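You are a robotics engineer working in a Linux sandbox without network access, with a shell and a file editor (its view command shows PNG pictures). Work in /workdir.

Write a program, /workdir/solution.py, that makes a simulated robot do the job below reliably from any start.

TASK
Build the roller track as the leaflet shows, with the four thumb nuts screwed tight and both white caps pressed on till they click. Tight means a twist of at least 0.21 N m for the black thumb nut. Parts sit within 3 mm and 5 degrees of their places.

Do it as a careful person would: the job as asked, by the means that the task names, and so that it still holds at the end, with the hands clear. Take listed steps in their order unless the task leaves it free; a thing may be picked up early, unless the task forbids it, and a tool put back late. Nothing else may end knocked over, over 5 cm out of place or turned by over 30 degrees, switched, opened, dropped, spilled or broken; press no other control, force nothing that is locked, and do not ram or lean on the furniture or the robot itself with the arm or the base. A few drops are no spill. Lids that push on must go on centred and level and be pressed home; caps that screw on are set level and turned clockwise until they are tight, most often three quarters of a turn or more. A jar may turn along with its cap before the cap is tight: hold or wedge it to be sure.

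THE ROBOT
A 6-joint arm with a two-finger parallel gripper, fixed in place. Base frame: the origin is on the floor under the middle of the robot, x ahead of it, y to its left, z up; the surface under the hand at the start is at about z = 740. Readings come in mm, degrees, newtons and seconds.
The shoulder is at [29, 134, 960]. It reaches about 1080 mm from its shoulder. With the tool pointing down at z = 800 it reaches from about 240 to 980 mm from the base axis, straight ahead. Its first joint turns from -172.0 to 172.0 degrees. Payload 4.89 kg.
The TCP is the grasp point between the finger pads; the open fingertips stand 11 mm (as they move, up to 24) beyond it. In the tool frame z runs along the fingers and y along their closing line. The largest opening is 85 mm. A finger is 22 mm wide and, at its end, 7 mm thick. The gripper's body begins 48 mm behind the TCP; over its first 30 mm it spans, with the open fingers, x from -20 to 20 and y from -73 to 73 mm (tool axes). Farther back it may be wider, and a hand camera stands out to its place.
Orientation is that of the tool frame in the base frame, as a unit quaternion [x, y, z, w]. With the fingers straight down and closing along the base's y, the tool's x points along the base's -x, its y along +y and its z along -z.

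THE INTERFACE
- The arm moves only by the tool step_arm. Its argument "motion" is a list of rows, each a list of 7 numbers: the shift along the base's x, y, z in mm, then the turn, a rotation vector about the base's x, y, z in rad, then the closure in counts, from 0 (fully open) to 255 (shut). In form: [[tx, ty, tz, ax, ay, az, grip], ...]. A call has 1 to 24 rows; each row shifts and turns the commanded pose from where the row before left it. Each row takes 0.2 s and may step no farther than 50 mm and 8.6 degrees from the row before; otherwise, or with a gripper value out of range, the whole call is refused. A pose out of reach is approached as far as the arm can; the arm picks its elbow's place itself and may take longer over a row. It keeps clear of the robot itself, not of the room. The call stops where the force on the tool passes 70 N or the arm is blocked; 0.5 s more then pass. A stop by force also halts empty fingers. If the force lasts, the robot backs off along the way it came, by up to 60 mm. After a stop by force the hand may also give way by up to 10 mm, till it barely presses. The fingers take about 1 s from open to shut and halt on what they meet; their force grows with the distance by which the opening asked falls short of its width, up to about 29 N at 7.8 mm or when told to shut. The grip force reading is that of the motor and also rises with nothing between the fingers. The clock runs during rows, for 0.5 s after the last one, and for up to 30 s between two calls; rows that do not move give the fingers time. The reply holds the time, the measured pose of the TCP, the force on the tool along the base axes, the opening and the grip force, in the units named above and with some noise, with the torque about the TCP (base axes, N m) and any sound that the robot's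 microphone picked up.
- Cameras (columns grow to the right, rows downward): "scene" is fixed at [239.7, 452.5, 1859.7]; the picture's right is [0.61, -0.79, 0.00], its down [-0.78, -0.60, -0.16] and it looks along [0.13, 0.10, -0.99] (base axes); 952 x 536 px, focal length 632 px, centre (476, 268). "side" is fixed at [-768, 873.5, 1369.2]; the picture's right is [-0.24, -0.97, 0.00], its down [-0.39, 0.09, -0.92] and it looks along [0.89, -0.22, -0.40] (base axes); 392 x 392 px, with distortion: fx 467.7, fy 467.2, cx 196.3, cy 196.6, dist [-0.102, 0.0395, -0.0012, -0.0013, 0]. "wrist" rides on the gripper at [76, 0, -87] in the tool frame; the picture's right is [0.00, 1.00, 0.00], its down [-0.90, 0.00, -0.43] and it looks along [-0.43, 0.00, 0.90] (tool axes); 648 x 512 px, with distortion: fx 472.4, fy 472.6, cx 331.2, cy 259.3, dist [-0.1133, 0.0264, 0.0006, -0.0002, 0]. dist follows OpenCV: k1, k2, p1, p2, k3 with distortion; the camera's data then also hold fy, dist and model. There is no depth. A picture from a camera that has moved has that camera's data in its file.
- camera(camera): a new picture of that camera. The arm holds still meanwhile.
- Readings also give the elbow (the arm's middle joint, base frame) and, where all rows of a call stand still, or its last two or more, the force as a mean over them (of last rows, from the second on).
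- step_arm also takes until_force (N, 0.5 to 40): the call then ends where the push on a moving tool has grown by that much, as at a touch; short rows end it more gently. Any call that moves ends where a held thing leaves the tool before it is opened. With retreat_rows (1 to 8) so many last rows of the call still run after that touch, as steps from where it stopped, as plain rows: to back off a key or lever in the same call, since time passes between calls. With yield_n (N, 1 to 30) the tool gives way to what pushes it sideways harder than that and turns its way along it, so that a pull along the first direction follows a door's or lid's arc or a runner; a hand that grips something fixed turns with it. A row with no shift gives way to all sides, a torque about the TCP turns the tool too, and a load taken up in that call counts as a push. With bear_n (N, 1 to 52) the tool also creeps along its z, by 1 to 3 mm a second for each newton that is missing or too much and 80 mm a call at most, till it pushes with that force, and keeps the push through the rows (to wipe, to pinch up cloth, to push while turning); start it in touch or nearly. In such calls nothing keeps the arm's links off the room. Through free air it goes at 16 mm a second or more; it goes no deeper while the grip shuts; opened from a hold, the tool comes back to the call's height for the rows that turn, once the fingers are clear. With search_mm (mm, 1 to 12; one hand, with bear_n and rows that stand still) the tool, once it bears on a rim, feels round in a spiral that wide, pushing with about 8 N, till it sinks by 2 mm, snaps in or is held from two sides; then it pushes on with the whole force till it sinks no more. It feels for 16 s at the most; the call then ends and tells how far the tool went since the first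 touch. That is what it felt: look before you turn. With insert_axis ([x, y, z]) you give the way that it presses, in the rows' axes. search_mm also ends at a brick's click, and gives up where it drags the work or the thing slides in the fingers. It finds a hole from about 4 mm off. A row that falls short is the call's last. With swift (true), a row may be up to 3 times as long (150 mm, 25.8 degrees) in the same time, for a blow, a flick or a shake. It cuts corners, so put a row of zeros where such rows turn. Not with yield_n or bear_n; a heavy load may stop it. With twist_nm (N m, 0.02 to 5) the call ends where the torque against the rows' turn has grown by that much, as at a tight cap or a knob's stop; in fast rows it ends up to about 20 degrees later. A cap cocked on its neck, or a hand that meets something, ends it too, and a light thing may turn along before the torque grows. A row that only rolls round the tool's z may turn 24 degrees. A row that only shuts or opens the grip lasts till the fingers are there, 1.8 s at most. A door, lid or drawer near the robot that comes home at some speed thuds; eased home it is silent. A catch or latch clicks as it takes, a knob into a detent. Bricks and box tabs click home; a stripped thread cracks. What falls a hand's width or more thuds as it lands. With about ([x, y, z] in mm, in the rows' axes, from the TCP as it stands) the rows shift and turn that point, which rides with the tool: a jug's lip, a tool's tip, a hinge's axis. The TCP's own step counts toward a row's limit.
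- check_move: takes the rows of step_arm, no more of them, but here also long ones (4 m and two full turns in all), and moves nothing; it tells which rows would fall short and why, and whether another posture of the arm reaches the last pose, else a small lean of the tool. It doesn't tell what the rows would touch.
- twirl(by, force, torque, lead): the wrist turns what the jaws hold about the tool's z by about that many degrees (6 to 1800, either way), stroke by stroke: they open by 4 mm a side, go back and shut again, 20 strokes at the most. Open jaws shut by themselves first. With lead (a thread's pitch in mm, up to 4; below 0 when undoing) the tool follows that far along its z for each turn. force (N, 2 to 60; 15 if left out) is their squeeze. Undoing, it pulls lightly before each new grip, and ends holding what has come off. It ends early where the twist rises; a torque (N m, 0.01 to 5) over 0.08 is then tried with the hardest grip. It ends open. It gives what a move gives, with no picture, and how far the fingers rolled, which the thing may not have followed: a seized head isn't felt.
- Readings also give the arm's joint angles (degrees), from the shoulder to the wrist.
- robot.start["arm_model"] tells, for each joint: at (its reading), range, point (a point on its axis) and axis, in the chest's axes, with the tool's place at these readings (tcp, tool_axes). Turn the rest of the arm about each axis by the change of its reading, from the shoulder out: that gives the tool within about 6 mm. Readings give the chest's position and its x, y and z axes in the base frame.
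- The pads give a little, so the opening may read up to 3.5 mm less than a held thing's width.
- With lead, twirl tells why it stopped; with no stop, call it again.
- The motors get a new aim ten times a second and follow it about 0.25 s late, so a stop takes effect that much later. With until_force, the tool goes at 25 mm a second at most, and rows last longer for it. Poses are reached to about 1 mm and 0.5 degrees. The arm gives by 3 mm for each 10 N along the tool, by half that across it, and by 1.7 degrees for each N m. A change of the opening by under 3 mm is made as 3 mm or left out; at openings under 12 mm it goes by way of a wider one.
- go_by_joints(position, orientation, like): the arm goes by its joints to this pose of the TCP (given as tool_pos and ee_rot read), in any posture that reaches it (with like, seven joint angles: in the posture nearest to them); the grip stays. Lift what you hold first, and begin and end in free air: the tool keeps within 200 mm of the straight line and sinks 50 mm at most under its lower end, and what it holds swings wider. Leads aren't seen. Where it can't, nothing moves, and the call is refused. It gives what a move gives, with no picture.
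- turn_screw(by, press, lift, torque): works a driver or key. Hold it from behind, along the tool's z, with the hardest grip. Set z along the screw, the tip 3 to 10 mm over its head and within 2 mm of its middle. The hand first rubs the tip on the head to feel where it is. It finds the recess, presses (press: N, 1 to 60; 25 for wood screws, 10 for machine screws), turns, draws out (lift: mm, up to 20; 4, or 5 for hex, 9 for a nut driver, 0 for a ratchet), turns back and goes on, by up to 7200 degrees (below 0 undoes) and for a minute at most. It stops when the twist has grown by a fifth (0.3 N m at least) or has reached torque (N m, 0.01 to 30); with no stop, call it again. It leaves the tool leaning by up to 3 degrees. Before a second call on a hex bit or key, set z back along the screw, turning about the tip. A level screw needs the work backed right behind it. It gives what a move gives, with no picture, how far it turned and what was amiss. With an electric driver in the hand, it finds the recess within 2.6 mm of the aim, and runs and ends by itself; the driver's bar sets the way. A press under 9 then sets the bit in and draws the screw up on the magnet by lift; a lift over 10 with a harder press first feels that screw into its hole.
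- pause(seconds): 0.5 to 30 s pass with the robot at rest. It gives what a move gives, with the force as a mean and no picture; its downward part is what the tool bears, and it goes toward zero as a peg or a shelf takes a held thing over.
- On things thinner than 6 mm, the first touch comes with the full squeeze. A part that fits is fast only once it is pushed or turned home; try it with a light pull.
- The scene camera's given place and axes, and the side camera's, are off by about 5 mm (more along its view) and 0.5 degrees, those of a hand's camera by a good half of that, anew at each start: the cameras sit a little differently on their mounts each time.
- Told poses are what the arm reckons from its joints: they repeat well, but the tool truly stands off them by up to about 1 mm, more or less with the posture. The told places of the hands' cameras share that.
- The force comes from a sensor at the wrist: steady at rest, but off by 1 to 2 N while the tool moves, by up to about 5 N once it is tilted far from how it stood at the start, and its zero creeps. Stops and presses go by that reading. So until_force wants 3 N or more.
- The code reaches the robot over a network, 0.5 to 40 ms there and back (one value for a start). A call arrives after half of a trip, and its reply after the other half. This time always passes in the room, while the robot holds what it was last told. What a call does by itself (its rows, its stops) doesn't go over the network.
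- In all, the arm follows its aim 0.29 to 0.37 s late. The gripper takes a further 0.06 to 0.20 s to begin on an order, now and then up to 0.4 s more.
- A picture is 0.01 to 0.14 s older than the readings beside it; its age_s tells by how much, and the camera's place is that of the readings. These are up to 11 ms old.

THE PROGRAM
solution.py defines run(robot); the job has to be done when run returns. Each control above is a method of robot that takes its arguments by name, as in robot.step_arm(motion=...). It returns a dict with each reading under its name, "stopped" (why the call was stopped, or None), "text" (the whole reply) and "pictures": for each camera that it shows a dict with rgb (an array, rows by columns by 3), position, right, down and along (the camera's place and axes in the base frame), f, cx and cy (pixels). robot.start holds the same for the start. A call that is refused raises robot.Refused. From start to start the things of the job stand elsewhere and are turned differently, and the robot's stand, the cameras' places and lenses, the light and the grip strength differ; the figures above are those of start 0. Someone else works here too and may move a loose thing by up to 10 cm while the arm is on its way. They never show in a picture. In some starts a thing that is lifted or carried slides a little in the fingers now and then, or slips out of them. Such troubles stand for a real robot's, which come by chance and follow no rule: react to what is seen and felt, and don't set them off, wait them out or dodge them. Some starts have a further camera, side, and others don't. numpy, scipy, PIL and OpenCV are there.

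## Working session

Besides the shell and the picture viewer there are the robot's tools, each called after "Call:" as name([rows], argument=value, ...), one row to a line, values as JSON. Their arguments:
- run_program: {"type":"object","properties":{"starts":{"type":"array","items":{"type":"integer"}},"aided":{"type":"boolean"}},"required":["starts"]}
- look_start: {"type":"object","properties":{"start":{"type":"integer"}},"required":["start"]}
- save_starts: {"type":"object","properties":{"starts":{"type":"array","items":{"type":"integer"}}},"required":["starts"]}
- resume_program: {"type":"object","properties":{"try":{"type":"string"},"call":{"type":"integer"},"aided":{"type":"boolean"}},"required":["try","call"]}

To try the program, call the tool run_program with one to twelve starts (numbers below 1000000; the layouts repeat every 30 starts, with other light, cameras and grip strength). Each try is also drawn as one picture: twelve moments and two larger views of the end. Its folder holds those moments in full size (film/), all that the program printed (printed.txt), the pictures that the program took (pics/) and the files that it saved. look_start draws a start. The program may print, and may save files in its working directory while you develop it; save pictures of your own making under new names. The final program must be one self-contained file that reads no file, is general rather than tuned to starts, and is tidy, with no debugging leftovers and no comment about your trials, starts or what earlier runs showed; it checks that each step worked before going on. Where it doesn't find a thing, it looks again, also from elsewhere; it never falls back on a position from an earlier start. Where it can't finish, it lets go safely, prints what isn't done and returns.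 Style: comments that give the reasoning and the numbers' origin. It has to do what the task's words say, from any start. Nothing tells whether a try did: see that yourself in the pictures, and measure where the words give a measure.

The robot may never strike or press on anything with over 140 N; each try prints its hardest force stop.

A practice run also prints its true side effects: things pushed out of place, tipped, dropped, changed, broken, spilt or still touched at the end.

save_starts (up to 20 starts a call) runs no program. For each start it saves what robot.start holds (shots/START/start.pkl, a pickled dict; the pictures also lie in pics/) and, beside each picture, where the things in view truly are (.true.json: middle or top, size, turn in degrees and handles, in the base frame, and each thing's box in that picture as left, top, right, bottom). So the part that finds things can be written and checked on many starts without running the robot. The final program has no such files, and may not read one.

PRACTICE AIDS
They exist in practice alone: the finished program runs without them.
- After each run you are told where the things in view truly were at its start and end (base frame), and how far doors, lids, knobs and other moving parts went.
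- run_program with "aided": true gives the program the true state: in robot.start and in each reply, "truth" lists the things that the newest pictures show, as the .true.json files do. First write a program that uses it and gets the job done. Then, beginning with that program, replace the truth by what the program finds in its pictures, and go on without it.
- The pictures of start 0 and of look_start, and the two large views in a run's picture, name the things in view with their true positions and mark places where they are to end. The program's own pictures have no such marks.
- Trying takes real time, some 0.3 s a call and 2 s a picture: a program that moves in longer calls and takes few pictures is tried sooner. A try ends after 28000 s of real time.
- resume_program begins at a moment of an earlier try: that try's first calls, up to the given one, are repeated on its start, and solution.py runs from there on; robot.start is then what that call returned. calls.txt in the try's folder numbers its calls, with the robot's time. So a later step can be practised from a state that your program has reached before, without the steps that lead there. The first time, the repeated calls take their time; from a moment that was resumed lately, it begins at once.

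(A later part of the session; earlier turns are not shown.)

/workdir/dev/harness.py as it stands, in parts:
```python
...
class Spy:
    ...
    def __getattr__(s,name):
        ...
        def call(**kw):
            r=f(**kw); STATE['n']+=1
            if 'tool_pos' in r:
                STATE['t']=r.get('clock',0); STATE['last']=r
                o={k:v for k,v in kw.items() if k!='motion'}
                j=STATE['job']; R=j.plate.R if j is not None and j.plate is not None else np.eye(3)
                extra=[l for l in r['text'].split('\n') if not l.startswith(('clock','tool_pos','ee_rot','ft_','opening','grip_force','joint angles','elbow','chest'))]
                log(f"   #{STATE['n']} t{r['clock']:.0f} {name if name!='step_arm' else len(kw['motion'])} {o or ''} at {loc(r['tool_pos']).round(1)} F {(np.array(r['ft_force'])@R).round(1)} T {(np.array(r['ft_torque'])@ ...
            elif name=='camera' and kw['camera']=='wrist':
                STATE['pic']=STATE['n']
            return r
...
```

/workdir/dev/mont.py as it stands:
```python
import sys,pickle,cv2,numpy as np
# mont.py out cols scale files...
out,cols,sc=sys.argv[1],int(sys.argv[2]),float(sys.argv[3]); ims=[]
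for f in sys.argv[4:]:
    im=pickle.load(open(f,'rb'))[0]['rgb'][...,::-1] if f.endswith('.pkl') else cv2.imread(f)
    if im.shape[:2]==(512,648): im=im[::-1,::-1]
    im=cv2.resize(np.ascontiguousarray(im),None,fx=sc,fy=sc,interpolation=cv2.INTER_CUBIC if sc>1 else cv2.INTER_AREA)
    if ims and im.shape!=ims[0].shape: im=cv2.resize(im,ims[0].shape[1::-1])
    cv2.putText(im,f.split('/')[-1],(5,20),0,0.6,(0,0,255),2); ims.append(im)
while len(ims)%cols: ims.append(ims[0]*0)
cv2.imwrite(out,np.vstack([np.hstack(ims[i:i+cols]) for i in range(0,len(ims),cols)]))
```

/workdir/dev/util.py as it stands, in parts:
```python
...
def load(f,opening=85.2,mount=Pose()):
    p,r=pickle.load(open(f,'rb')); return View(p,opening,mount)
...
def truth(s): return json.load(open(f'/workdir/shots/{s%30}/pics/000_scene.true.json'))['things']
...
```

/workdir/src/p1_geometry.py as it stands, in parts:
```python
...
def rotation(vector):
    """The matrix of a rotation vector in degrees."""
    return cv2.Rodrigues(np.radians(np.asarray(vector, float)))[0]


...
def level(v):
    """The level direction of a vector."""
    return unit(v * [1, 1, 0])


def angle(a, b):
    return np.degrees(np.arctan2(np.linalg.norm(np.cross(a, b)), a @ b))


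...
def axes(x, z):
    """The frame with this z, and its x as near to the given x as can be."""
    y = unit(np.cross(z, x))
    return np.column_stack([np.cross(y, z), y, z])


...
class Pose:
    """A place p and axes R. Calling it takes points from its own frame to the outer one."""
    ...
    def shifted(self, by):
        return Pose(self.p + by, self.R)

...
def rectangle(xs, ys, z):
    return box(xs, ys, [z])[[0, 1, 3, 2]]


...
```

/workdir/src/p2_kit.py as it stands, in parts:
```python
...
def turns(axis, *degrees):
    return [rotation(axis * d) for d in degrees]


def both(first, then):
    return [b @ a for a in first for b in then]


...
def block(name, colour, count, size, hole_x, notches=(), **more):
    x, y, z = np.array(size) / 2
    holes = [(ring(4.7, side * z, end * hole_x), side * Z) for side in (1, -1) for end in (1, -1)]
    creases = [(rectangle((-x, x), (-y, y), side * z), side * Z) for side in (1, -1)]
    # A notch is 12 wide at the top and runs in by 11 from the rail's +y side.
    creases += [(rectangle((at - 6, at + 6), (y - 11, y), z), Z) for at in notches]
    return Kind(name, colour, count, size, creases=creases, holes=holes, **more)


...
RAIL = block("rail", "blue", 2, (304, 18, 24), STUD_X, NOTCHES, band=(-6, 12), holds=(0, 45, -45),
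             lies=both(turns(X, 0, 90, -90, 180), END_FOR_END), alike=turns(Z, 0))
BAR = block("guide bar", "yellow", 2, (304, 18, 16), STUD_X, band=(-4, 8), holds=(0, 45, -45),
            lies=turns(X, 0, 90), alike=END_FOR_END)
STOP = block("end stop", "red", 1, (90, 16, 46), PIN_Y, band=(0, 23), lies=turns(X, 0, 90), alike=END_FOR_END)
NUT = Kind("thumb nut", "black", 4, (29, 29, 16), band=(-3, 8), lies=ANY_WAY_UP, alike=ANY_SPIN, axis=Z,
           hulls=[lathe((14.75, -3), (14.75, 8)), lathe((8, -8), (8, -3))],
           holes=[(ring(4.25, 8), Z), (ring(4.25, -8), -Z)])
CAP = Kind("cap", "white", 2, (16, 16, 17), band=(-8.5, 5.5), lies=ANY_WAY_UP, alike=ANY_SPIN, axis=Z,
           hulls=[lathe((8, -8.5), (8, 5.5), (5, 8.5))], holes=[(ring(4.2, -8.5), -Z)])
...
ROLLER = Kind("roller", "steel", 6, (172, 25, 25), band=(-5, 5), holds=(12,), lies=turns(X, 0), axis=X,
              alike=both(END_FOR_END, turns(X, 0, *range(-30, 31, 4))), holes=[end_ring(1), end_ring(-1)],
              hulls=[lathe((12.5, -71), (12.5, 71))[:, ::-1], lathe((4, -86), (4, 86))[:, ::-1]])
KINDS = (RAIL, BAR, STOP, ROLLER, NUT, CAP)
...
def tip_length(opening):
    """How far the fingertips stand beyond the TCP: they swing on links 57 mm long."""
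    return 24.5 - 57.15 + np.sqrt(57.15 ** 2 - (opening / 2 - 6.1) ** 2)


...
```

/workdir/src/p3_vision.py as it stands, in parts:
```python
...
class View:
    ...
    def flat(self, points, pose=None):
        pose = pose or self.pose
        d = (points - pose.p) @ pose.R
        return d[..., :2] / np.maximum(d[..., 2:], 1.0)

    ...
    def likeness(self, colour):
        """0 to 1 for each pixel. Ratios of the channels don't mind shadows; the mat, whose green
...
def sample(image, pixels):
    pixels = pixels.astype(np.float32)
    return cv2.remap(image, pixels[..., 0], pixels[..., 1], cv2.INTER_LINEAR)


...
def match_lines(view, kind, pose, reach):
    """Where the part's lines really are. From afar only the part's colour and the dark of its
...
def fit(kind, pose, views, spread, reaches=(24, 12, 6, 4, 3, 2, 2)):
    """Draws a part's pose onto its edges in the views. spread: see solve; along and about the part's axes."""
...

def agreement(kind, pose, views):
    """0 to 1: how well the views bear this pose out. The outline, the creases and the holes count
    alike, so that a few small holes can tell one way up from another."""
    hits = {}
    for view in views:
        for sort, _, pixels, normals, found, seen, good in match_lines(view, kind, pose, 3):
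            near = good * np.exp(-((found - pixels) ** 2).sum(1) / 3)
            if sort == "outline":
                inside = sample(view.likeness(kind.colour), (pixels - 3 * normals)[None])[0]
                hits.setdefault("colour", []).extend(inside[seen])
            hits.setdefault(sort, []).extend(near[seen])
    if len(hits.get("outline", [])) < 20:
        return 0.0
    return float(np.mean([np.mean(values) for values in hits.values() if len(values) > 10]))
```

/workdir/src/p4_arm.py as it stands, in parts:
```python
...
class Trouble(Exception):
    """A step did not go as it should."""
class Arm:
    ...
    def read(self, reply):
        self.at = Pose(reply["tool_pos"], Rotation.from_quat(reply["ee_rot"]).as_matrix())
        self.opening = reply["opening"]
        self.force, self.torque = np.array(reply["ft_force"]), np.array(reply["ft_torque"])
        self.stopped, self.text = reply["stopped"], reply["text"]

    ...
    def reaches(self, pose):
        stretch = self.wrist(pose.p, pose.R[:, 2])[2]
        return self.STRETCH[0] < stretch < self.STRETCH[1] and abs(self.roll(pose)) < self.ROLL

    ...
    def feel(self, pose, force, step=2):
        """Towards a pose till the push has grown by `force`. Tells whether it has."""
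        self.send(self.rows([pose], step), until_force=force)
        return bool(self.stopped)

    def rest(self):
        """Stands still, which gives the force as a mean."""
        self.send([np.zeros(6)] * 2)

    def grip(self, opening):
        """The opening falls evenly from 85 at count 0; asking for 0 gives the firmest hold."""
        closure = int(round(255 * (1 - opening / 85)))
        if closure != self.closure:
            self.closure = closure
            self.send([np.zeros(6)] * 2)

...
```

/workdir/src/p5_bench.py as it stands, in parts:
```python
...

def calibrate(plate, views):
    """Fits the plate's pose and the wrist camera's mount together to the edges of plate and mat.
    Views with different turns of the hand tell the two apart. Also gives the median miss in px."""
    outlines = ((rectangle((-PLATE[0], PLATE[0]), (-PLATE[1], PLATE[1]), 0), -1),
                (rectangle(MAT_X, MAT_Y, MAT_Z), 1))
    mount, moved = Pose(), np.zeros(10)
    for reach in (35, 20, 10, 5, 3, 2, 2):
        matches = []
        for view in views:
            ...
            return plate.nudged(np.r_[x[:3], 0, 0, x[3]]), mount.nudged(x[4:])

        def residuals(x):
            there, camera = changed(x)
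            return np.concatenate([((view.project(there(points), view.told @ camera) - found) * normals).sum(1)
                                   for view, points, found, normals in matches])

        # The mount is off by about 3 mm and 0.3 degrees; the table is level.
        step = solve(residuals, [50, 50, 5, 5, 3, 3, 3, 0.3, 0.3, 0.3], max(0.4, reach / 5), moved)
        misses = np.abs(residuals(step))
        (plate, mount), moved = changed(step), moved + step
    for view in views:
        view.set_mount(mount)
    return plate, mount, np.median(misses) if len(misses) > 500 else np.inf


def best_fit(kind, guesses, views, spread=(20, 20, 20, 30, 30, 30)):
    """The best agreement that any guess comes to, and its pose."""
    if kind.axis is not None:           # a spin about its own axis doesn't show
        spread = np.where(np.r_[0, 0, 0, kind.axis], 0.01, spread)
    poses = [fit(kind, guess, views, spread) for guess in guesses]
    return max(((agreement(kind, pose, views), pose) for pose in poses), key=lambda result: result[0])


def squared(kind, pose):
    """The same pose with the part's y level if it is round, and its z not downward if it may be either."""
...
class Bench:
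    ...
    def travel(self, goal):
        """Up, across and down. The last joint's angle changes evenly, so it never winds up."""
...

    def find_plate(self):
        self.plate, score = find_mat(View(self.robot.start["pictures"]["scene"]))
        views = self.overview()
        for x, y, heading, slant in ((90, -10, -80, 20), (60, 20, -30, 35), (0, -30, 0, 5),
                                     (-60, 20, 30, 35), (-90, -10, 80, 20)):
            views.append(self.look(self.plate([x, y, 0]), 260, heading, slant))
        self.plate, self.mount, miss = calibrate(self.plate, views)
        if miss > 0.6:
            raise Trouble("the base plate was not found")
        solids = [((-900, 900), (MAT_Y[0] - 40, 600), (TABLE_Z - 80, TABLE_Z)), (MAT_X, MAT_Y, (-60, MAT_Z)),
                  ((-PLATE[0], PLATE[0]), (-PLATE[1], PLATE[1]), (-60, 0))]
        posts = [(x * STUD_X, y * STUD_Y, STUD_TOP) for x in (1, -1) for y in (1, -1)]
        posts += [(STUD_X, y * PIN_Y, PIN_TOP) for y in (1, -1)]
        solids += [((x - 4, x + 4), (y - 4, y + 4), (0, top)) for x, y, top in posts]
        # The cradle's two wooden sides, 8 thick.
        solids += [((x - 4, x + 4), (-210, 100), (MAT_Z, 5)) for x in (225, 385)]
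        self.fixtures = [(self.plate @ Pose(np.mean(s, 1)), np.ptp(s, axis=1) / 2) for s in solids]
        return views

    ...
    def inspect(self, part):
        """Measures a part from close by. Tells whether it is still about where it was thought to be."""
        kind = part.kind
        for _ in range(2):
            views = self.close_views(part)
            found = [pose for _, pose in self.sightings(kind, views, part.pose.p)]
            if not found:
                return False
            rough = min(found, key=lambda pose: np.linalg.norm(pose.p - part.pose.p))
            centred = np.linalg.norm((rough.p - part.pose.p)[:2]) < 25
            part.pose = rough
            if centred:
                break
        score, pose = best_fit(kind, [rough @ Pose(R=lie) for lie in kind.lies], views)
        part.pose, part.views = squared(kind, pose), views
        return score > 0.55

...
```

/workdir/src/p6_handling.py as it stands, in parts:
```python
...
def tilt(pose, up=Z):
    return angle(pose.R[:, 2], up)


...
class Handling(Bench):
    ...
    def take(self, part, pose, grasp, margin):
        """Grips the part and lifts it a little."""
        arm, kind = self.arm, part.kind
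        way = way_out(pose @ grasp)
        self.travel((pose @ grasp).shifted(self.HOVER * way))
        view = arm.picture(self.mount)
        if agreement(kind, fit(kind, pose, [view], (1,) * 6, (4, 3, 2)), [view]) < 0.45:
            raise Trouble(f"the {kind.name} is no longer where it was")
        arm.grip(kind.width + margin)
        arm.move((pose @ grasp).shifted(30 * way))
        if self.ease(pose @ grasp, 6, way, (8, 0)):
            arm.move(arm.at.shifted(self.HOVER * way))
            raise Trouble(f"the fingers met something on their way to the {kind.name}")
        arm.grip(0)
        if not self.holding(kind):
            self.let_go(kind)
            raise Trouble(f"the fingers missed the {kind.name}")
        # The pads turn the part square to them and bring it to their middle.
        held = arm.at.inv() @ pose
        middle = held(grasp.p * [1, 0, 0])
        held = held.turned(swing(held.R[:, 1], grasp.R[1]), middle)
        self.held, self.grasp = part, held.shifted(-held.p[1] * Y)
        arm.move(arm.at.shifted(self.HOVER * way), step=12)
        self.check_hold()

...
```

```bash
cd /workdir; ls runs/007_start8/pics | head -8; cat runs/007_start8/pics/$(ls runs/007_start8/pics | grep json | tail -1); head -5 runs/007_start8/calls.txt | cut -c1-200; cd src; python - <<'E'
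s=open('p3_vision.py').read()
a=s.index('def agreement(')
s=s[:a]+'''def judge(kind, pose, views):
    """How well the views bear a pose out, as (evidence, agreement). The evidence ranks poses: each
    point of a line adds to it if an edge is there and takes from it if not, so a pose gains nothing
    by hiding holes and notches. The agreement, from 0 to 1, tells a part from a look-alike."""
    hits = {"colour": [], "outline": [], "crease": [], "hole": []}
    for view in views:
        for sort, _, pixels, normals, found, seen, good in match_lines(view, kind, pose, 3):
            hits[sort].extend((good * np.exp(-((found - pixels) ** 2).sum(1) / 3))[seen])
            if sort == "outline":
                hits["colour"].extend(sample(view.likeness(kind.colour), (pixels - 3 * normals)[None])[0][seen])
    if len(hits["outline"]) < 20:
        return -np.inf, 0.0
    evidence = sum(np.sum(hits[sort]) - 0.4 * len(hits[sort]) for sort in ("outline", "crease", "hole"))
    return evidence, np.sqrt(np.mean(hits["colour"]) * np.mean(hits["outline"] + hits["hole"]))

'''
open('p3_vision.py','w').write(s)
s=open('p5_bench.py').read()
s=s.replace('''    """The best agreement that any guess comes to, and its pose."""''','''    """Fits each guess; gives the agreement and the pose of the one with the most evidence."""''')
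s=s.replace('''    return max(((agreement(kind, pose, views), pose) for pose in poses), key=lambda result: result[0])
''','''    (_, agreement), pose = max(((judge(kind, pose, views), pose) for pose in poses), key=lambda result: result[0])
    return agreement, pose
''')
s=s.replace('''def calibrate(plate, views):''','''def calibrate(plate, views, z_spread):''').replace("[50, 50, 5, 5, 3, 3, 3, 0.3, 0.3, 0.3]","[50, 50, z_spread, 5, 3, 3, 3, 0.3, 0.3, 0.3]")
s=s.replace('''        self.plate, self.mount, miss = calibrate(self.plate, views)
        if miss > 0.6:
            raise Trouble("the base plate was not found")
''','''        self.plate, self.mount, miss = calibrate(self.plate, views, 5)
        if miss > 0.6:
            raise Trouble("the base plate was not found")
        # Pictures mix up the plate's height with the camera's; a light touch on it settles that.
        touch = self.fingertip(self.plate([0, -50, 0]), 0)
        self.arm.grip(0)
        self.travel(touch.shifted(25 * Z))
        if not self.arm.feel(touch.shifted(-8 * Z), 4):
            raise Trouble("the base plate is not where it was seen")
        self.arm.rest()
        self.plate.p[2] += self.arm.at.p[2] - touch.p[2]
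        self.plate, self.mount, _ = calibrate(self.plate, views, 0.01)
''')
s=s.replace('''    def find_plate(self):''','''    def fingertip(self, point, heading):
        """The pose of the shut hand, upright if reach allows, whose lowest edge is at a point."""
        out = level(point - self.arm.hub)
        for lean in range(0, 45, 2):
            R = rotation(np.cross(out, Z) * lean) @ axes(-rotation(Z * heading) @ out, -Z)
            pose = Pose(point - tip_length(0) * R[:, 2], R)
            if self.arm.reaches(pose.shifted(30 * Z)):
                break
        return pose

    def find_plate(self):''')
open('p5_bench.py','w').write(s)
s=open('p2_kit.py').read()
s=s.replace('''    # A notch is 12''','''    creases += [(rectangle((-x, x), (-z, z), side * y)[:, [0, 2, 1]], side * Y) for side in (1, -1)]
    # A notch is 12''')
open('p2_kit.py','w').write(s)
s=open('p6_handling.py').read()
s=s.replace("if agreement(kind, fit(kind, pose, [view], (1,) * 6, (4, 3, 2)), [view]) < 0.45:","if judge(kind, fit(kind, pose, [view], (1,) * 6, (4, 3, 2)), [view])[1] < 0.45:")
open('p6_handling.py','w').write(s)
E
cd ..; cat > /tmp/t2.py <<'E'
import sys; sys.path.insert(0,'/workdir/dev')
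from util import *
cal={d:(Pose(*a),Pose(*b)) for d,(a,b) in pickle.load(open('/workdir/dev/cal.pk','rb')).items()}
for d,(plate,mount) in list(cal.items()):
    s=int(d.split('start')[1]); print('start',s)
    for t in truth(s):
        kind=[k for k in KINDS if k.name in t['name']][0]
        if kind in(ROLLER,STOP): continue
        if kind in (NUT,CAP,BAR) and t['tilt']==0 and s not in (0,7): continue
        views=[load(f,mount=mount) for f in sorted(glob.glob(d+('/b?.pkl' if kind in (RAIL,BAR) else '/[nm]?.pkl')))]
        pose=Pose(np.add(t['centre'],[2,-2,3]),rotation(Z*(t['yaw']+180+1)))
        views=[v for v in views if np.abs(v.flat(pose.p)).max()<0.6][:3]
        if len(views)<2: continue
        t0=time.time(); sp=(20,20,20,30,30,30 if kind.axis is None else 0.01)
        P=[fit(kind,pose@Pose(R=l),views,sp) for l in kind.lies]; J=[judge(kind,p,views) for p in P]
        o=np.argsort([-j[0] for j in J]); b=P[o[0]]
        other=[i for i in o if angle(P[i].R[:,2],b.R[:,2])>15 or (kind is RAIL and i!=o[0])]
        print(f"  {kind.name} truth tilt {t['tilt']} n={len(views)} best#{o[0]} ev {J[o[0]][0]:.0f} ag {J[o[0]][1]:.2f} tilt {tilt(b):.1f} err {b.p-t['centre']} | next",[(int(i),int(J[i][0]),int(tilt(P[i]))) for i in other[:2] if J[i][0]>-1e9],f'{time.time()-t0:.1f}s')
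E
python /tmp/t2.py
```

```text
000_scene.json
000_scene.png
000_side.json
000_side.png
000_wrist.json
000_wrist.png
002_wrist.json
002_wrist.png
{"position": [342.1, 655.8, 1034.8], "right": [-0.7314, -0.6821, 0.003], "down": [-0.6786, 0.7281, 0.0972], "along": [-0.0684, 0.0691, -0.9953], "f": 472.4, "cx": 331.2, "cy": 259.3, "fy": 472.6, "dist": [-0.1133, 0.0264, 0.0006, -0.0002, 0], "model": "radial", "age_s": 0.015}1 2.9 s step_arm
2 2.9 s camera
3 4.9 s step_arm
4 4.9 s camera
5 7.0 s step_arm
start 0
  rail truth tilt 0 n=2 best#0 ev 546 ag 0.86 tilt 0.8 err [-0.22 -1.02  1.4 ] | next [(1, 532, 0), (7, 502, 179)] 1.0s
  guide bar truth tilt 0 n=2 best#0 ev 708 ag 0.87 tilt 1.0 err [-0.82 -0.02 -0.18] | next [(1, 506, 100)] 0.2s
  rail truth tilt 0 n=2 best#0 ev 700 ag 0.84 tilt 1.6 err [-0.67 -0.17 -0.21] | next [(1, 628, 1), (7, 605, 178)] 0.9s
  guide bar truth tilt 0 n=2 best#0 ev 843 ag 0.92 tilt 1.0 err [-0.82 -0.22 -0.62] | next [(1, 649, 95)] 0.3s
  thumb nut truth tilt 90 n=3 best#14 ev 93 ag 0.77 tilt 90.2 err [-1.13  0.31  0.22] | next [(15, 31, 74), (5, 12, 69)] 1.3s
  thumb nut truth tilt 0 n=3 best#2 ev 97 ag 0.74 tilt 2.5 err [-1.3  -0.31  0.04] | next [(1, 58, 173), (10, 9, 121)] 1.3s
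  thumb nut truth tilt 0 n=3 best#7 ev 68 ag 0.70 tilt 3.6 err [-0.94 -0.    0.04] | next [(1, 42, 167), (13, 18, 124)] 1.3s
  thumb nut truth tilt 0 n=3 best#4 ev 87 ag 0.79 tilt 2.9 err [-0.56  0.05  0.26] | next [(1, 76, 169), (7, 43, 30)] 1.3s
  cap truth tilt 0 n=3 best#6 ev 63 ag 0.87 tilt 0.9 err [-1.09 -0.35  1.06] | next [(3, 28, 18), (9, 24, 32)] 0.6s
start 1
  rail truth tilt 0 n=2 best#0 ev 839 ag 0.84 tilt 0.3 err [-0.64 -0.49 -0.44] | next [(1, 801, 0), (6, 767, 179)] 0.8s
  rail truth tilt 0 n=2 best#0 ev 782 ag 0.89 tilt 0.5 err [-0.61 -0.49 -0.33] | next [(1, 762, 0), (6, 733, 179)] 0.7s
  guide bar truth tilt 8 n=2 best#0 ev 443 ag 0.94 tilt 7.7 err [-0.78  0.05 -1.23] | next [(1, 378, 89)] 0.2s
start 10
  rail truth tilt 0 n=2 best#0 ev 809 ag 0.93 tilt 0.6 err [-0.23 -0.28 -0.36] | next [(1, 767, 0), (7, 736, 179)] 0.9s
  thumb nut truth tilt 90 n=3 best#2 ev 83 ag 0.75 tilt 89.9 err [ 0.76  0.08 -0.3 ] | next [(13, 14, 89), (5, 8, 65)] 1.3s
  thumb nut truth tilt 23 n=3 best#2 ev 98 ag 0.76 tilt 26.5 err [ 0.12 -0.93  0.81] | next [(1, 32, 172), (4, 22, 26)] 1.4s
start 12
  rail truth tilt 0 n=2 best#0 ev 879 ag 0.90 tilt 0.6 err [-1.18  0.52 -0.53] | next [(1, 815, 0), (7, 779, 179)] 0.9s
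  rail truth tilt 0 n=2 best#0 ev 876 ag 0.91 tilt 0.4 err [-1.19  0.1  -0.36] | next [(1, 811, 0), (6, 780, 179)] 0.8s
  guide bar truth tilt 8 n=2 best#0 ev 606 ag 0.96 tilt 7.3 err [-1.52 -0.48 -0.54] | next [(1, 289, 109)] 0.2s
  thumb nut truth tilt 24 n=3 best#2 ev 102 ag 0.63 tilt 24.7 err [-0.56 -0.36 -0.62] | next [(1, 59, 159), (6, 19, 19)] 1.4s
start 16
  guide bar truth tilt 90 n=2 best#1 ev 762 ag 0.94 tilt 91.4 err [-0.17 -0.59 -0.16] | next [(0, 305, 11)] 0.2s
  rail truth tilt 0 n=2 best#0 ev 844 ag 0.93 tilt 2.4 err [-0.9   0.89 -0.6 ] | next [(1, 768, 2), (7, 761, 177)] 1.0s
start 20
  rail truth tilt 0 n=2 best#0 ev 705 ag 0.76 tilt 1.5 err [ 0.23  1.3  -0.4 ] | next [(1, 644, 1), (7, 627, 178)] 0.9s
  rail truth tilt 0 n=2 best#0 ev 784 ag 0.92 tilt 1.2 err [ 0.56  1.1  -0.09] | next [(1, 735, 1), (7, 717, 178)] 0.9s
start 21
  rail truth tilt 0 n=2 best#0 ev 815 ag 0.84 tilt 0.1 err [ 1.09 -0.12 -0.59] | next [(1, 767, 0), (6, 731, 179)] 0.8s
  rail truth tilt 0 n=2 best#0 ev 1008 ag 0.95 tilt 0.3 err [ 1.08 -0.17 -0.7 ] | next [(1, 969, 0), (6, 941, 179)] 0.9s
start 25
  rail truth tilt 0 n=2 best#0 ev 748 ag 0.91 tilt 1.3 err [-0.72 -0.32  0.41] | next [(1, 711, 1), (7, 680, 178)] 0.8s
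  rail truth tilt 0 n=2 best#0 ev 749 ag 0.88 tilt 1.0 err [-0.2  -0.49  0.78] | next [(1, 707, 0), (6, 684, 179)] 0.8s
  guide bar truth tilt 15 n=2 best#0 ev 428 ag 0.95 tilt 13.8 err [0.35 0.04 0.66] | next [(1, 252, 98)] 0.2s
  thumb nut truth tilt 24 n=3 best#2 ev 85 ag 0.70 tilt 25.1 err [-0.54 -0.33  1.07] | next [(5, 58, 23), (1, 57, 156)] 1.3s
  thumb nut truth tilt 26 n=3 best#5 ev 76 ag 0.72 tilt 27.0 err [-0.54 -0.9   0.25] | next [(1, 43, 158), (6, 30, 38)] 1.3s
start 27
  rail truth tilt 0 n=2 best#0 ev 787 ag 0.92 tilt 0.2 err [ 0.06 -0.43  0.87] | next [(1, 745, 0), (7, 721, 179)] 0.9s
  thumb nut truth tilt 22 n=3 best#4 ev 116 ag 0.80 tilt 21.5 err [0.29 0.37 0.63] | next [(1, 77, 167), (13, 30, 46)] 1.2s
start 3
  guide bar truth tilt 90 n=2 best#1 ev 822 ag 0.96 tilt 90.9 err [ 0.45 -0.4  -1.96] | next [(0, 327, 9)] 0.2s
  rail truth tilt 0 n=2 best#0 ev 831 ag 0.97 tilt 1.2 err [ 0.45 -0.65 -1.45] | next [(1, 775, 1), (7, 761, 178)] 0.6s
  thumb nut truth tilt 90 n=3 best#2 ev 111 ag 0.84 tilt 90.4 err [-0.42 -1.29 -0.83] | next [(1, 9, 128), (13, 9, 88)] 1.0s
start 7
  rail truth tilt 0 n=2 best#0 ev 525 ag 0.82 tilt 1.2 err [-0.53 -0.7  -0.23] | next [(1, 492, 1), (6, 465, 178)] 0.7s
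  guide bar truth tilt 0 n=2 best#0 ev 658 ag 0.90 tilt 2.2 err [-0.19 -0.31  0.42] | next [(1, 333, 95)] 0.2s
  rail truth tilt 0 n=2 best#0 ev 617 ag 0.87 tilt 2.6 err [-0.31 -0.55 -0.07] | next [(1, 564, 2), (6, 542, 177)] 0.6s
  guide bar truth tilt 0 n=2 best#0 ev 634 ag 0.90 tilt 1.9 err [-0.29 -0.73  0.59] | next [(1, 243, 95)] 0.2s
  thumb nut truth tilt 0 n=3 best#11 ev 15 ag 0.51 tilt 69.5 err [0.73 0.78 0.31] | next [(14, 14, 109), (2, 11, 3)] 1.0s
  thumb nut truth tilt 0 n=3 best#0 ev 91 ag 0.80 tilt 2.2 err [-0.16  0.   -0.77] | next [(1, 52, 170), (15, 21, 49)] 1.1s
  thumb nut truth tilt 53 n=3 best#2 ev 67 ag 0.76 tilt 55.9 err [-0.59  0.06 -0.82] | next [(14, 35, 125), (8, 19, 18)] 1.2s
  thumb nut truth tilt 0 n=3 best#3 ev 49 ag 0.76 tilt 1.2 err [ 0.44 -0.1  -0.93] | next [(1, 26, 179), (9, 18, 33)] 1.2s
  cap truth tilt 0 n=3 best#7 ev 46 ag 0.77 tilt 1.5 err [-0.55 -0.67 -0.01] | next [(2, 19, 44), (6, 19, 32)] 0.5s
start 9
  rail truth tilt 0 n=2 best#0 ev 691 ag 0.90 tilt 1.4 err [-0.09  0.95  0.45] | next [(1, 628, 1), (6, 618, 178)] 0.8s
  thumb nut truth tilt 90 n=3 best#9 ev 64 ag 0.87 tilt 90.1 err [ 0.29 -0.16  0.94] | next [(17, 29, 112), (2, 28, 112)] 1.1s
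  thumb nut truth tilt 48 n=3 best#11 ev 113 ag 0.85 tilt 49.3 err [-0.06  0.32  1.1 ] | next [(14, 51, 132), (0, 29, 11)] 1.3s
```

```bash
cd /workdir/src; python - <<'E'
s=open('p5_bench.py').read()
s=s.replace('''        part.pose, part.views = squared(kind, pose), views
''','''        if kind is RAIL:                # four ways round share one outline, so let the notches alone decide
            flips = [pose @ Pose(R=flip) for flip in both(turns(X, 0, 180), END_FOR_END)]
            pose = max(flips, key=lambda flipped: judge(kind, flipped, views))
        part.pose, part.views = squared(kind, pose), views
''')
open('p5_bench.py','w').write(s)
s=open('/workdir/dev/harness.py').read()
s=s.replace("'elbow','chest'))]","'elbow','chest','joints allow','mean force'))]").replace("(np.array(r['ft_force'])@R)","(np.array(r.get('mean force',r['ft_force']))@R)")
open('/workdir/dev/harness.py','w').write(s)
E
```

```text
(no output)
```

Call:
run_program(starts=[8])

```text
start 8: the program ran to its end; ended at 303 s after 180 calls; force stops 0; side effects: none; picture: runs/008_start8/film.png
truly, at the start (base frame, mm): notched rail middle [271.0, 653.0, 764.0], turned -135.0 degrees; guide bar middle [197.0, 734.0, 760.0], turned 45.0 degrees; notched rail middle [232.0, 692.0, 764.0], turned 45.0 degrees; guide bar middle [132.0, 774.0, 760.0], turned -122.0 degrees; track roller middle [545.0, 185.0, 766.0], turned 45.0 degrees; track roller middle [584.0, 223.0, 766.0], turned 45.0 degrees; track roller middle [623.0, 262.0, 766.0], turned 45.0 degrees; track roller middle [662.0, 301.0, 766.0], turned 45.0 degrees; track roller middle [701.0, 340.0, 766.0], turned 45.0 degrees; track roller middle [740.0, 379.0, 766.0], turned 45.0 degrees;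 end stop middle [470.0, 351.0, 775.0], turned -146.0 degrees; black thumb nut middle [458.0, 286.0, 760.0], turned 36.0 degrees; black thumb nut middle [245.0, 545.0, 760.0], turned -92.0 degrees; black thumb nut middle [297.0, 433.0, 760.0], turned 156.0 degrees; black thumb nut middle [345.0, 468.0, 760.0], turned 165.0 degrees; pin cap middle [405.0, 347.0, 760.0], turned 131.0 degrees
truly, at the end (base frame, mm): notched rail middle [526.0, 596.0, 778.0], turned -45.0 degrees; guide bar middle [197.0, 734.0, 760.0], turned 45.0 degrees; notched rail middle [405.0, 475.0, 778.0], turned 135.0 degrees; guide bar middle [132.0, 774.0, 760.0], turned -122.0 degrees; track roller middle [386.0, 616.0, 782.0], turned 135.0 degrees; track roller middle [418.0, 584.0, 782.0], turned 135.0 degrees; track roller middle [450.0, 552.0, 782.0], turned 135.0 degrees; track roller middle [485.0, 523.0, 792.0], turned 134.0 degrees; track roller middle [514.0, 488.0, 782.0], turned 135.0 degrees; track roller middle [740.0, 379.0, 766.0], turned 45.0 degrees; end stop middle [470.0, 351.0, 775.0], turned -146.0 degrees; black thumb nut middle [458.0, 286.0, 760.0], turned 36.0 degrees; black thumb nut middle [245.0, 545.0, 760.0], turned -92.0 degrees; black thumb nut middle [297.0, 433.0, 760.0], turned 156.0 degrees; black thumb nut middle [345.0, 468.0, 760.0], turned 165.0 degrees; pin cap middle [405.0, 347.0, 760.0], turned 131.0 degrees
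failed
```

```bash
cd /workdir; cat > L <<'E'
#!/bin/bash
# latest run's log for a start
d=$(ls -d /workdir/runs/*_start${1:-*} | tail -1); echo $d >&2; cat $d/log.txt
E
chmod +x L; ./L 8 | sed -n '13,21p;40,140p' | cut -c1-200
```

```text
   #22 t31 10  at [-49.6  -5.5 142.3] F [-0.   0.2 -0. ] T [-0.03 -0.01  0.01] op 85.3  
   #24 t34 2  at [-49.2  -7.4 140.5] F [-0.1  0.2 -0.1] T [-0.03  0.01 -0.01] op 0.0  
   #25 t38 15  at [  0.7 -49.7  48.7] F [-0.2  0.4  0.3] T [-0.06 -0.01  0.02] op 0.0  
   #26 t42 17 {'until_force': 4} at [  0.6 -50.2  22.5] F [-0.4 -0.   1.1] T [-0.04 -0.06  0.  ] op 0.0 stopped in row 16: the force on the tool changed by as much as was asked; the commanded pose now
   #27 t43 2  at [  0.5 -50.2  22.6] F [-0.1  0.2  0.7] T [ 0.04 -0.01  0.01] op 0.0  
< find_plate [27.3s] [-49.87 708.94 766.23] [  0.   0. -45.] mount [-2.74  2.25  3.88] [ 0.02 -0.18 -0.34]
> survey 
< survey [18.2s] 
       rail [-275.08  -55.4    -1.29] [ 0.36  0.32 89.99]
     ? cap [373.88 -79.3   -4.71] [0.33 0.51 0.01]
     ? cap [ 374.   -136.51   -4.46] [ 0.75  0.21 -0.07]
=== checkpoint survey after call 27
   #28 t64 2  at [  0.4 -50.1  24.3] F [-0.2  0.2  0.4] T [-0.05 -0.02  0.01] op 85.3  
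   #29 t69 24  at [-152.7 -106.3  144.4] F [-0.3  0.1 -0.2] T [-0.04 -0.04  0.01] op 85.3  
   #31 t71 7  at [-215.    -3.   158.5] F [0.3 1.4 1.1] T [-0.14  0.1  -0.05] op 85.3  
  fit[inspect] rail 0.81 [-220.35  -55.5    -2.01] [ 0.3  -0.03 89.99] d=[-0.22  0.36 -0.01] [ 0.18 -0.21 -0.01]
> plan rail 
< plan [0.0s] tool [-220.29  -55.56   15.41] tilt 0 roll 16 pitch 0 grasp [ 0.    0.   17.43] margin 16
> take rail   16
   #33 t77 16  at [-219.3  -55.3   66.2] F [-0.2  0.4  0. ] T [-0.06 -0.04  0.01] op 85.3  
   #35 t78 2  at [-219.3  -55.4   66.2] F [-0.2  0.5  0.2] T [-0.07 -0.    0.01] op 34.5  
   #36 t80 2  at [-220.5  -55.1   45.5] F [-0.3  0.3  0.4] T [-0.04 -0.05  0.02] op 34.5  
   #37 t81 6 {'until_force': 6} at [-220.5  -55.1   22.8] F [-0.4  0.4  0.4] T [-0.04 -0.04  0.01] op 34.5  
   #38 t82 2 {'until_force': 6} at [-220.3  -56.1   15.6] F [-0.1  0.4  0.2] T [-0.04 -0.01  0.02] op 34.5  
   #39 t84 2  at [-220.2  -56.    15.6] F [-0.1  0.4  0.4] T [-0.05 -0.04  0.  ] op 18.0  
   #40 t86 6  at [-220.2  -56.6   65.6] F [-0.5 -0.1 -1.4] T [ 0.01 -0.07 -0.02] op 18.0  
  fit[check_hold] rail 0.88 [-220.08  -56.05   48.62] [ 0.12 -0.23 89.99] d=[-0.25  0.38  0.82] [-0.02  0.09 -0.09]
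> bring  71.0
   #42 t90 19  at [ 0.8 85.  99.7] F [-0.6 -0.4 -1.4] T [ 0.06 -0.1   0.  ] op 18.0  
  fit[check_hold] rail 0.88 [ 0.01 84.79 82.09] [ -0.58   0.29 179.8 ] d=[ 0.79  0.03 -0.73] [-0.    0.22  0.01]
   #44 t91 3 {'until_force': 5} at [ 0.6 85.9 90.9] F [-0.3  0.3 -1.1] T [-0.04 -0.04  0.  ] op 18.0  
   #45 t93 3 {'until_force': 5} at [ 1.3 84.9 81.9] F [-0.3 -0.1 -1.1] T [ 0.02 -0.04  0.01] op 18.0  
   #46 t94 3 {'until_force': 5} at [ 1.9 85.1 74.5] F [-0.2  0.4 -1.7] T [-0.07 -0.01 -0.01] op 18.0 stopped in row 3: the force on the tool changed by as much as was asked; the commanded pose now lie
> let_go rail
   #47 t95 2  at [ 0.8 85.3 74.5] F [-0.1 -0.  -0.6] T [0.01 0.   0.01] op 25.2  
   #48 t97 4  at [  0.8  85.3 114.4] F [-0.4 -0.1  0. ] T [ 0.01 -0.05 -0.01] op 25.5  
LEFT 44.97220402070252
   #49 t98 2  at [  0.7  85.2 114.4] F [-0.1  0.3 -0.4] T [-0.09 -0.01  0.  ] op 85.3  
   #50 t101 11  at [-206.7 -105.7  144.2] F [-0.5 -0.2 -0.2] T [-0.04  0.04 -0.01] op 85.3  
   #52 t103 7  at [-269.5   -3.5  158.1] F [0.3 1.2 0.9] T [-0.15  0.12 -0.09] op 85.3  
  fit[inspect] rail 0.88 [-275.07  -55.65   -0.84] [ -0.24   0.55 -90.01] d=[-0.25 -0.01  1.16] [ -0.32  -0.79 179.99]
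> plan rail 
< plan [0.0s] tool [-274.92  -55.71   16.58] tilt 1 roll 20 pitch 0 grasp [ 0.    0.   17.43] margin 16
> take rail   16
   #54 t109 16  at [-274.6  -55.    66.7] F [-0.   0.4 -0.3] T [-0.05  0.01  0.01] op 85.3  
   #56 t111 2  at [-274.6  -55.    66.7] F [-0.3  0.2 -0.1] T [ 0.01 -0.04  0.01] op 33.9  
   #57 t112 2  at [-274.4  -55.9   46.3] F [-0.4  0.4  0.2] T [-0.05 -0.05  0.  ] op 33.9  
   #58 t114 6 {'until_force': 6} at [-274.7  -55.4   24.9] F [-0.3  0.3  1. ] T [-0.04 -0.06  0.  ] op 33.9  
   #59 t115 3 {'until_force': 6} at [-274.7  -55.4   16. ] F [-0.4  0.1  0.2] T [-0.01 -0.07  0.01] op 33.9  
   #60 t117 2  at [-274.7  -55.4   16. ] F [-0.2 -0.   0.3] T [0.16 0.01 0.03] op 18.0  
   #61 t118 6  at [-274.8  -55.7   65.9] F [-0.5 -0.2 -1.9] T [ 0.04 -0.06 -0.01] op 18.0  
  fit[check_hold] rail 0.90 [-275.03  -56.23   48.61] [ -0.16   0.73 -90.09] d=[ 0.14 -0.55 -0.46] [0.11 0.17 0.1 ]
> bring  71.0
   #63 t123 20  at [ -0.2 -84.4 100.8] F [-0.5  0.5 -0.7] T [-0.06 -0.06  0.  ] op 18.0  
  fit[check_hold] rail 0.78 [  0.07 -84.99  81.47] [ 0.33 -1.88  0.19] d=[-0.43 -0.07 -1.82] [ 0.01 -1.64  0.07]
   #65 t124 3 {'until_force': 5} at [  0.2 -84.4  92.6] F [-0.1  0.3 -1.4] T [-0.04 -0.01  0.  ] op 18.0  
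   #66 t126 3 {'until_force': 5} at [  0.6 -84.1  82.6] F [-0.1  0.2 -1.7] T [-0.02 -0.01  0.02] op 18.0  
   #67 t127 3 {'until_force': 5} at [  0.5 -84.4  73.2] F [-0.6 -1.8 -1.3] T [ 0.13 -0.06  0.09] op 18.0  
   #68 t129 12 {'until_force': 5} at [  0.  -84.9  46.5] F [-0.7 -0.4 -1.8] T [-0.01 -0.12  0.07] op 18.0 stopped in row 9: the force on the tool changed by as much as was asked; the commanded pose no
> let_go rail
   #69 t131 2  at [  0.  -84.1  46.3] F [-0.3 -0.4 -0.7] T [ 0.01 -0.07  0.  ] op 25.5  
   #70 t132 4  at [  0.  -84.2  86.2] F [-0.5  0.2 -0.4] T [-0.02 -0.06  0.  ] op 25.5  
LEFT 15.377530094756025
=== checkpoint rails after call 70
   #71 t134 2  at [ -0.  -84.1  86.2] F [-0.4  0.1 -0.7] T [-0.03 -0.07  0.  ] op 85.3  
   #72 t139 21  at [ 277.9 -224.1   90. ] F [-0.   0.  -0.4] T [-0.08 -0.08 -0.01] op 85.3  
   #74 t141 7  at [ 335.2 -186.4   94.3] F [0.  1.5 0.5] T [-0.18  0.01 -0.01] op 85.3  
  fit[inspect] roller 0.70 [ 304.37 -192.33    0.52] [-0.   -0.3  -0.09] d=[-1.03 -0.17  2.02] [-0.   -0.3  -0.09]
> plan roller 
< plan [0.4s] tool [ 292.28 -192.31   18.6 ] tilt 0 roll 52 pitch 0 grasp [-12.     0.    18.14] margin 16
> take roller   16
   #76 t146 16  at [ 291.9 -192.2   68. ] F [-0.2  0.4  0.4] T [-0.05 -0.05  0.  ] op 85.3  
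   #78 t147 2  at [ 291.9 -192.2   68. ] F [-0.3  0.3  0.3] T [-0.1  -0.07  0.  ] op 41.2  
   #79 t148 2  at [ 293.  -192.3   48.4] F [-0.4 -0.4  0. ] T [ 0.04 -0.05  0.01] op 41.2  
   #80 t150 6 {'until_force': 6} at [ 291.6 -192.2   27.1] F [-0.1  0.1  0.1] T [-0.01 -0.01  0.01] op 41.2  
   #81 t151 3 {'until_force': 6} at [ 293.3 -193.4   18.5] F [-0.1  0.3  0.2] T [-0.05 -0.02  0.  ] op 41.2  
   #82 t153 2  at [ 293.3 -192.7   18.5] F [-0.3 -0.7  0.1] T [-0.07 -0.03  0.  ] op 24.4  
   #83 t155 6  at [ 292.6 -192.7   68.3] F [-0.5  0.2 -1.8] T [-0.01 -0.06 -0.01] op 24.4  
  fit[check_hold] roller 0.69 [ 303.7  -192.54   50.45] [-0.01  0.11 -0.02] d=[-0.21  0.36  0.23] [-0.    0.39 -0.  ]
> bring  40
   #85 t159 16  at [-112.3  -10.2   75.6] F [-0.2  0.4 -1.1] T [-0.06 -0.04  0.  ] op 24.4  
  fit[check_hold] roller 0.57 [-112.49    3.53   52.27] [ 8.21 -8.3  89.48] d=[ 2.48  0.3  -5.77] [ -0.03 -10.57  -0.21]
   #87 t160 2 {'until_force': 5} at [-112.5  -10.    68.6] F [-0.   0.8 -0.9] T [-0.12  0.01  0.01] op 24.4  
   #88 t161 3 {'until_force': 5} at [-111.3   -8.6   57.5] F [-0.1  1.3 -0.6] T [-0.17  0.01  0.02] op 24.4  
   #89 t163 6 {'until_force': 5} at [-111.8   -8.3   36.1] F [-0.6 -0.1  2.3] T [ 0.11 -0.02  0.01] op 24.4  
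> let_go roller
   #90 t164 2  at [-111.8   -8.5   35. ] F [-0.2  0.9  0.9] T [-0.11 -0.05  0.02] op 31.9  
   #91 t165 4  at [-112.3   -8.6   75.3] F [ 0.1  1.3 -0.3] T [-0.21  0.01  0.  ] op 31.9  
LEFT -7.458173644715544
   #92 t167 2  at [-112.3   -8.6   75.3] F [-0.   1.4 -0.1] T [-0.25 -0.06  0.02] op 84.7  
   #93 t171 15  at [ 277.2 -169.    88.8] F [ 0.  -0.2 -0.3] T [ 0.   -0.1  -0.01] op 84.7  
   #95 t173 7  at [ 335.1 -131.4   94.9] F [-0.1  1.4  0.3] T [-0.16 -0.04  0.03] op 84.7  
  fit[inspect] roller 0.60 [ 305.68 -136.61   -0.62] [-0.    1.2   0.77] d=[0.22 0.31 0.88] [-0.    1.2   0.77]
> plan roller 
< plan [0.4s] tool [ 294.06 -136.77   17.77] tilt 1 roll 54 pitch 0 grasp [-12.     0.    18.14] margin 16
> take roller   16
   #97 t178 16  at [ 293.1 -136.1   67.4] F [-0.6  0.6 -0.1] T [-0.08 -0.08  0.02] op 84.7  
   #99 t179 2  at [ 293.1 -136.1   67.5] F [-0.5  0.2  0.1] T [-0.01 -0.09  0.01] op 40.9  
   #100 t180 2  at [ 294.2 -137.2   48. ] F [-0.4 -0.   0.3] T [-0.01 -0.08  0.01] op 40.9  
   #101 t182 6 {'until_force': 6} at [ 293.4 -137.    25.4] F [-0.3  0.1  0. ] T [-0.02 -0.04  0.  ] op 40.9  
   #102 t183 2 {'until_force': 6} at [ 294.4 -137.    18.1] F [ 0.1 -0.1  0.3] T [0.01 0.   0.01] op 40.9  
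   #103 t184 2  at [ 294.5 -137.6   18. ] F [-0.3 -2.1  0.5] T [-0.11 -0.06 -0.05] op 24.9  
   #104 t186 6  at [ 294.  -136.7   68.4] F [-0.4  0.1 -1.5] T [-0.01 -0.06  0.  ] op 24.9  
  fit[check_hold] roller 0.76 [ 305.61 -136.48   50.94] [-0.02  0.17  0.22] d=[0.23 0.3  1.36] [ 0.01 -1.15 -0.47]
> bring  40
   #106 t192 22  at [-67.6 -11.5  75.4] F [-0.3  0.3 -1.3] T [-0.06 -0.05  0.03] op 24.9  
  fit[check_hold] roller 0.53 [-68.46   2.17  54.96] [ 3.45 -3.03 89.38] d=[ 1.71  0.54 -3.15] [ 0.   -3.93 -0.54]
   #108 t193 3 {'until_force': 5} at [-66.2 -12.1  63.8] F [-0.   0.4 -1.4] T [-0.07 -0.01  0.  ] op 24.9  
   #109 t194 3 {'until_force': 5} at [-66.1 -11.9  53.6] F [-0.4  0.8 -0.8] T [-0.13 -0.08  0.02] op 24.9  
   #110 t196 6 {'until_force': 5} at [-66.4 -12.   44.6] F [ 0.3  1.  -1.4] T [-0.15  0.02 -0.01] op 24.9 stopped in row 5: the force on the tool changed by as much as was asked; the commanded pose no/workdir/runs/008_start8
```

```bash
cd /workdir; ls runs/008_start8/fits | tr '\n' ' '; python dev/mont.py /tmp/a.png 4 1.1 $(ls runs/008_start8/fits/*check_hold* | head -12); ./L 8 | tail -12 | cut -c1-200
```

```text
0032_inspect.jpg 0041_check_hold.jpg 0043_check_hold.jpg 0053_inspect.jpg 0062_check_hold.jpg 0064_check_hold.jpg 0075_inspect.jpg 0084_check_hold.jpg 0086_check_hold.jpg 0096_inspect.jpg 0105_check_hold.jpg 0107_check_hold.jpg 0117_inspect.jpg 0126_check_hold.jpg 0128_check_hold.jpg 0138_inspect.jpg 0147_check_hold.jpg 0149_check_hold.jpg 0159_inspect.jpg 0168_check_hold.jpg 0170_check_hold.jpg 0180_inspect.jpg > plan roller 
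< plan [4.2s] None
Traceback (most recent call last):
  File "solution.py", line 10, in run
    for x in NOTCHES: log('LEFT',job.roller(x))
                                 ~~~~~~~~~~^^^
  File "/workdir/src/p7_job.py", line 33, in roller
    part = self.fetch(ROLLER, goals, lambda part: self.plate.inv()(part.pose.p)[1])
  File "/workdir/src/p7_job.py", line 15, in fetch
    raise Trouble(f"no way to take the {kind.name}")
util.Trouble: no way to take the roller
/workdir/runs/008_start8
```

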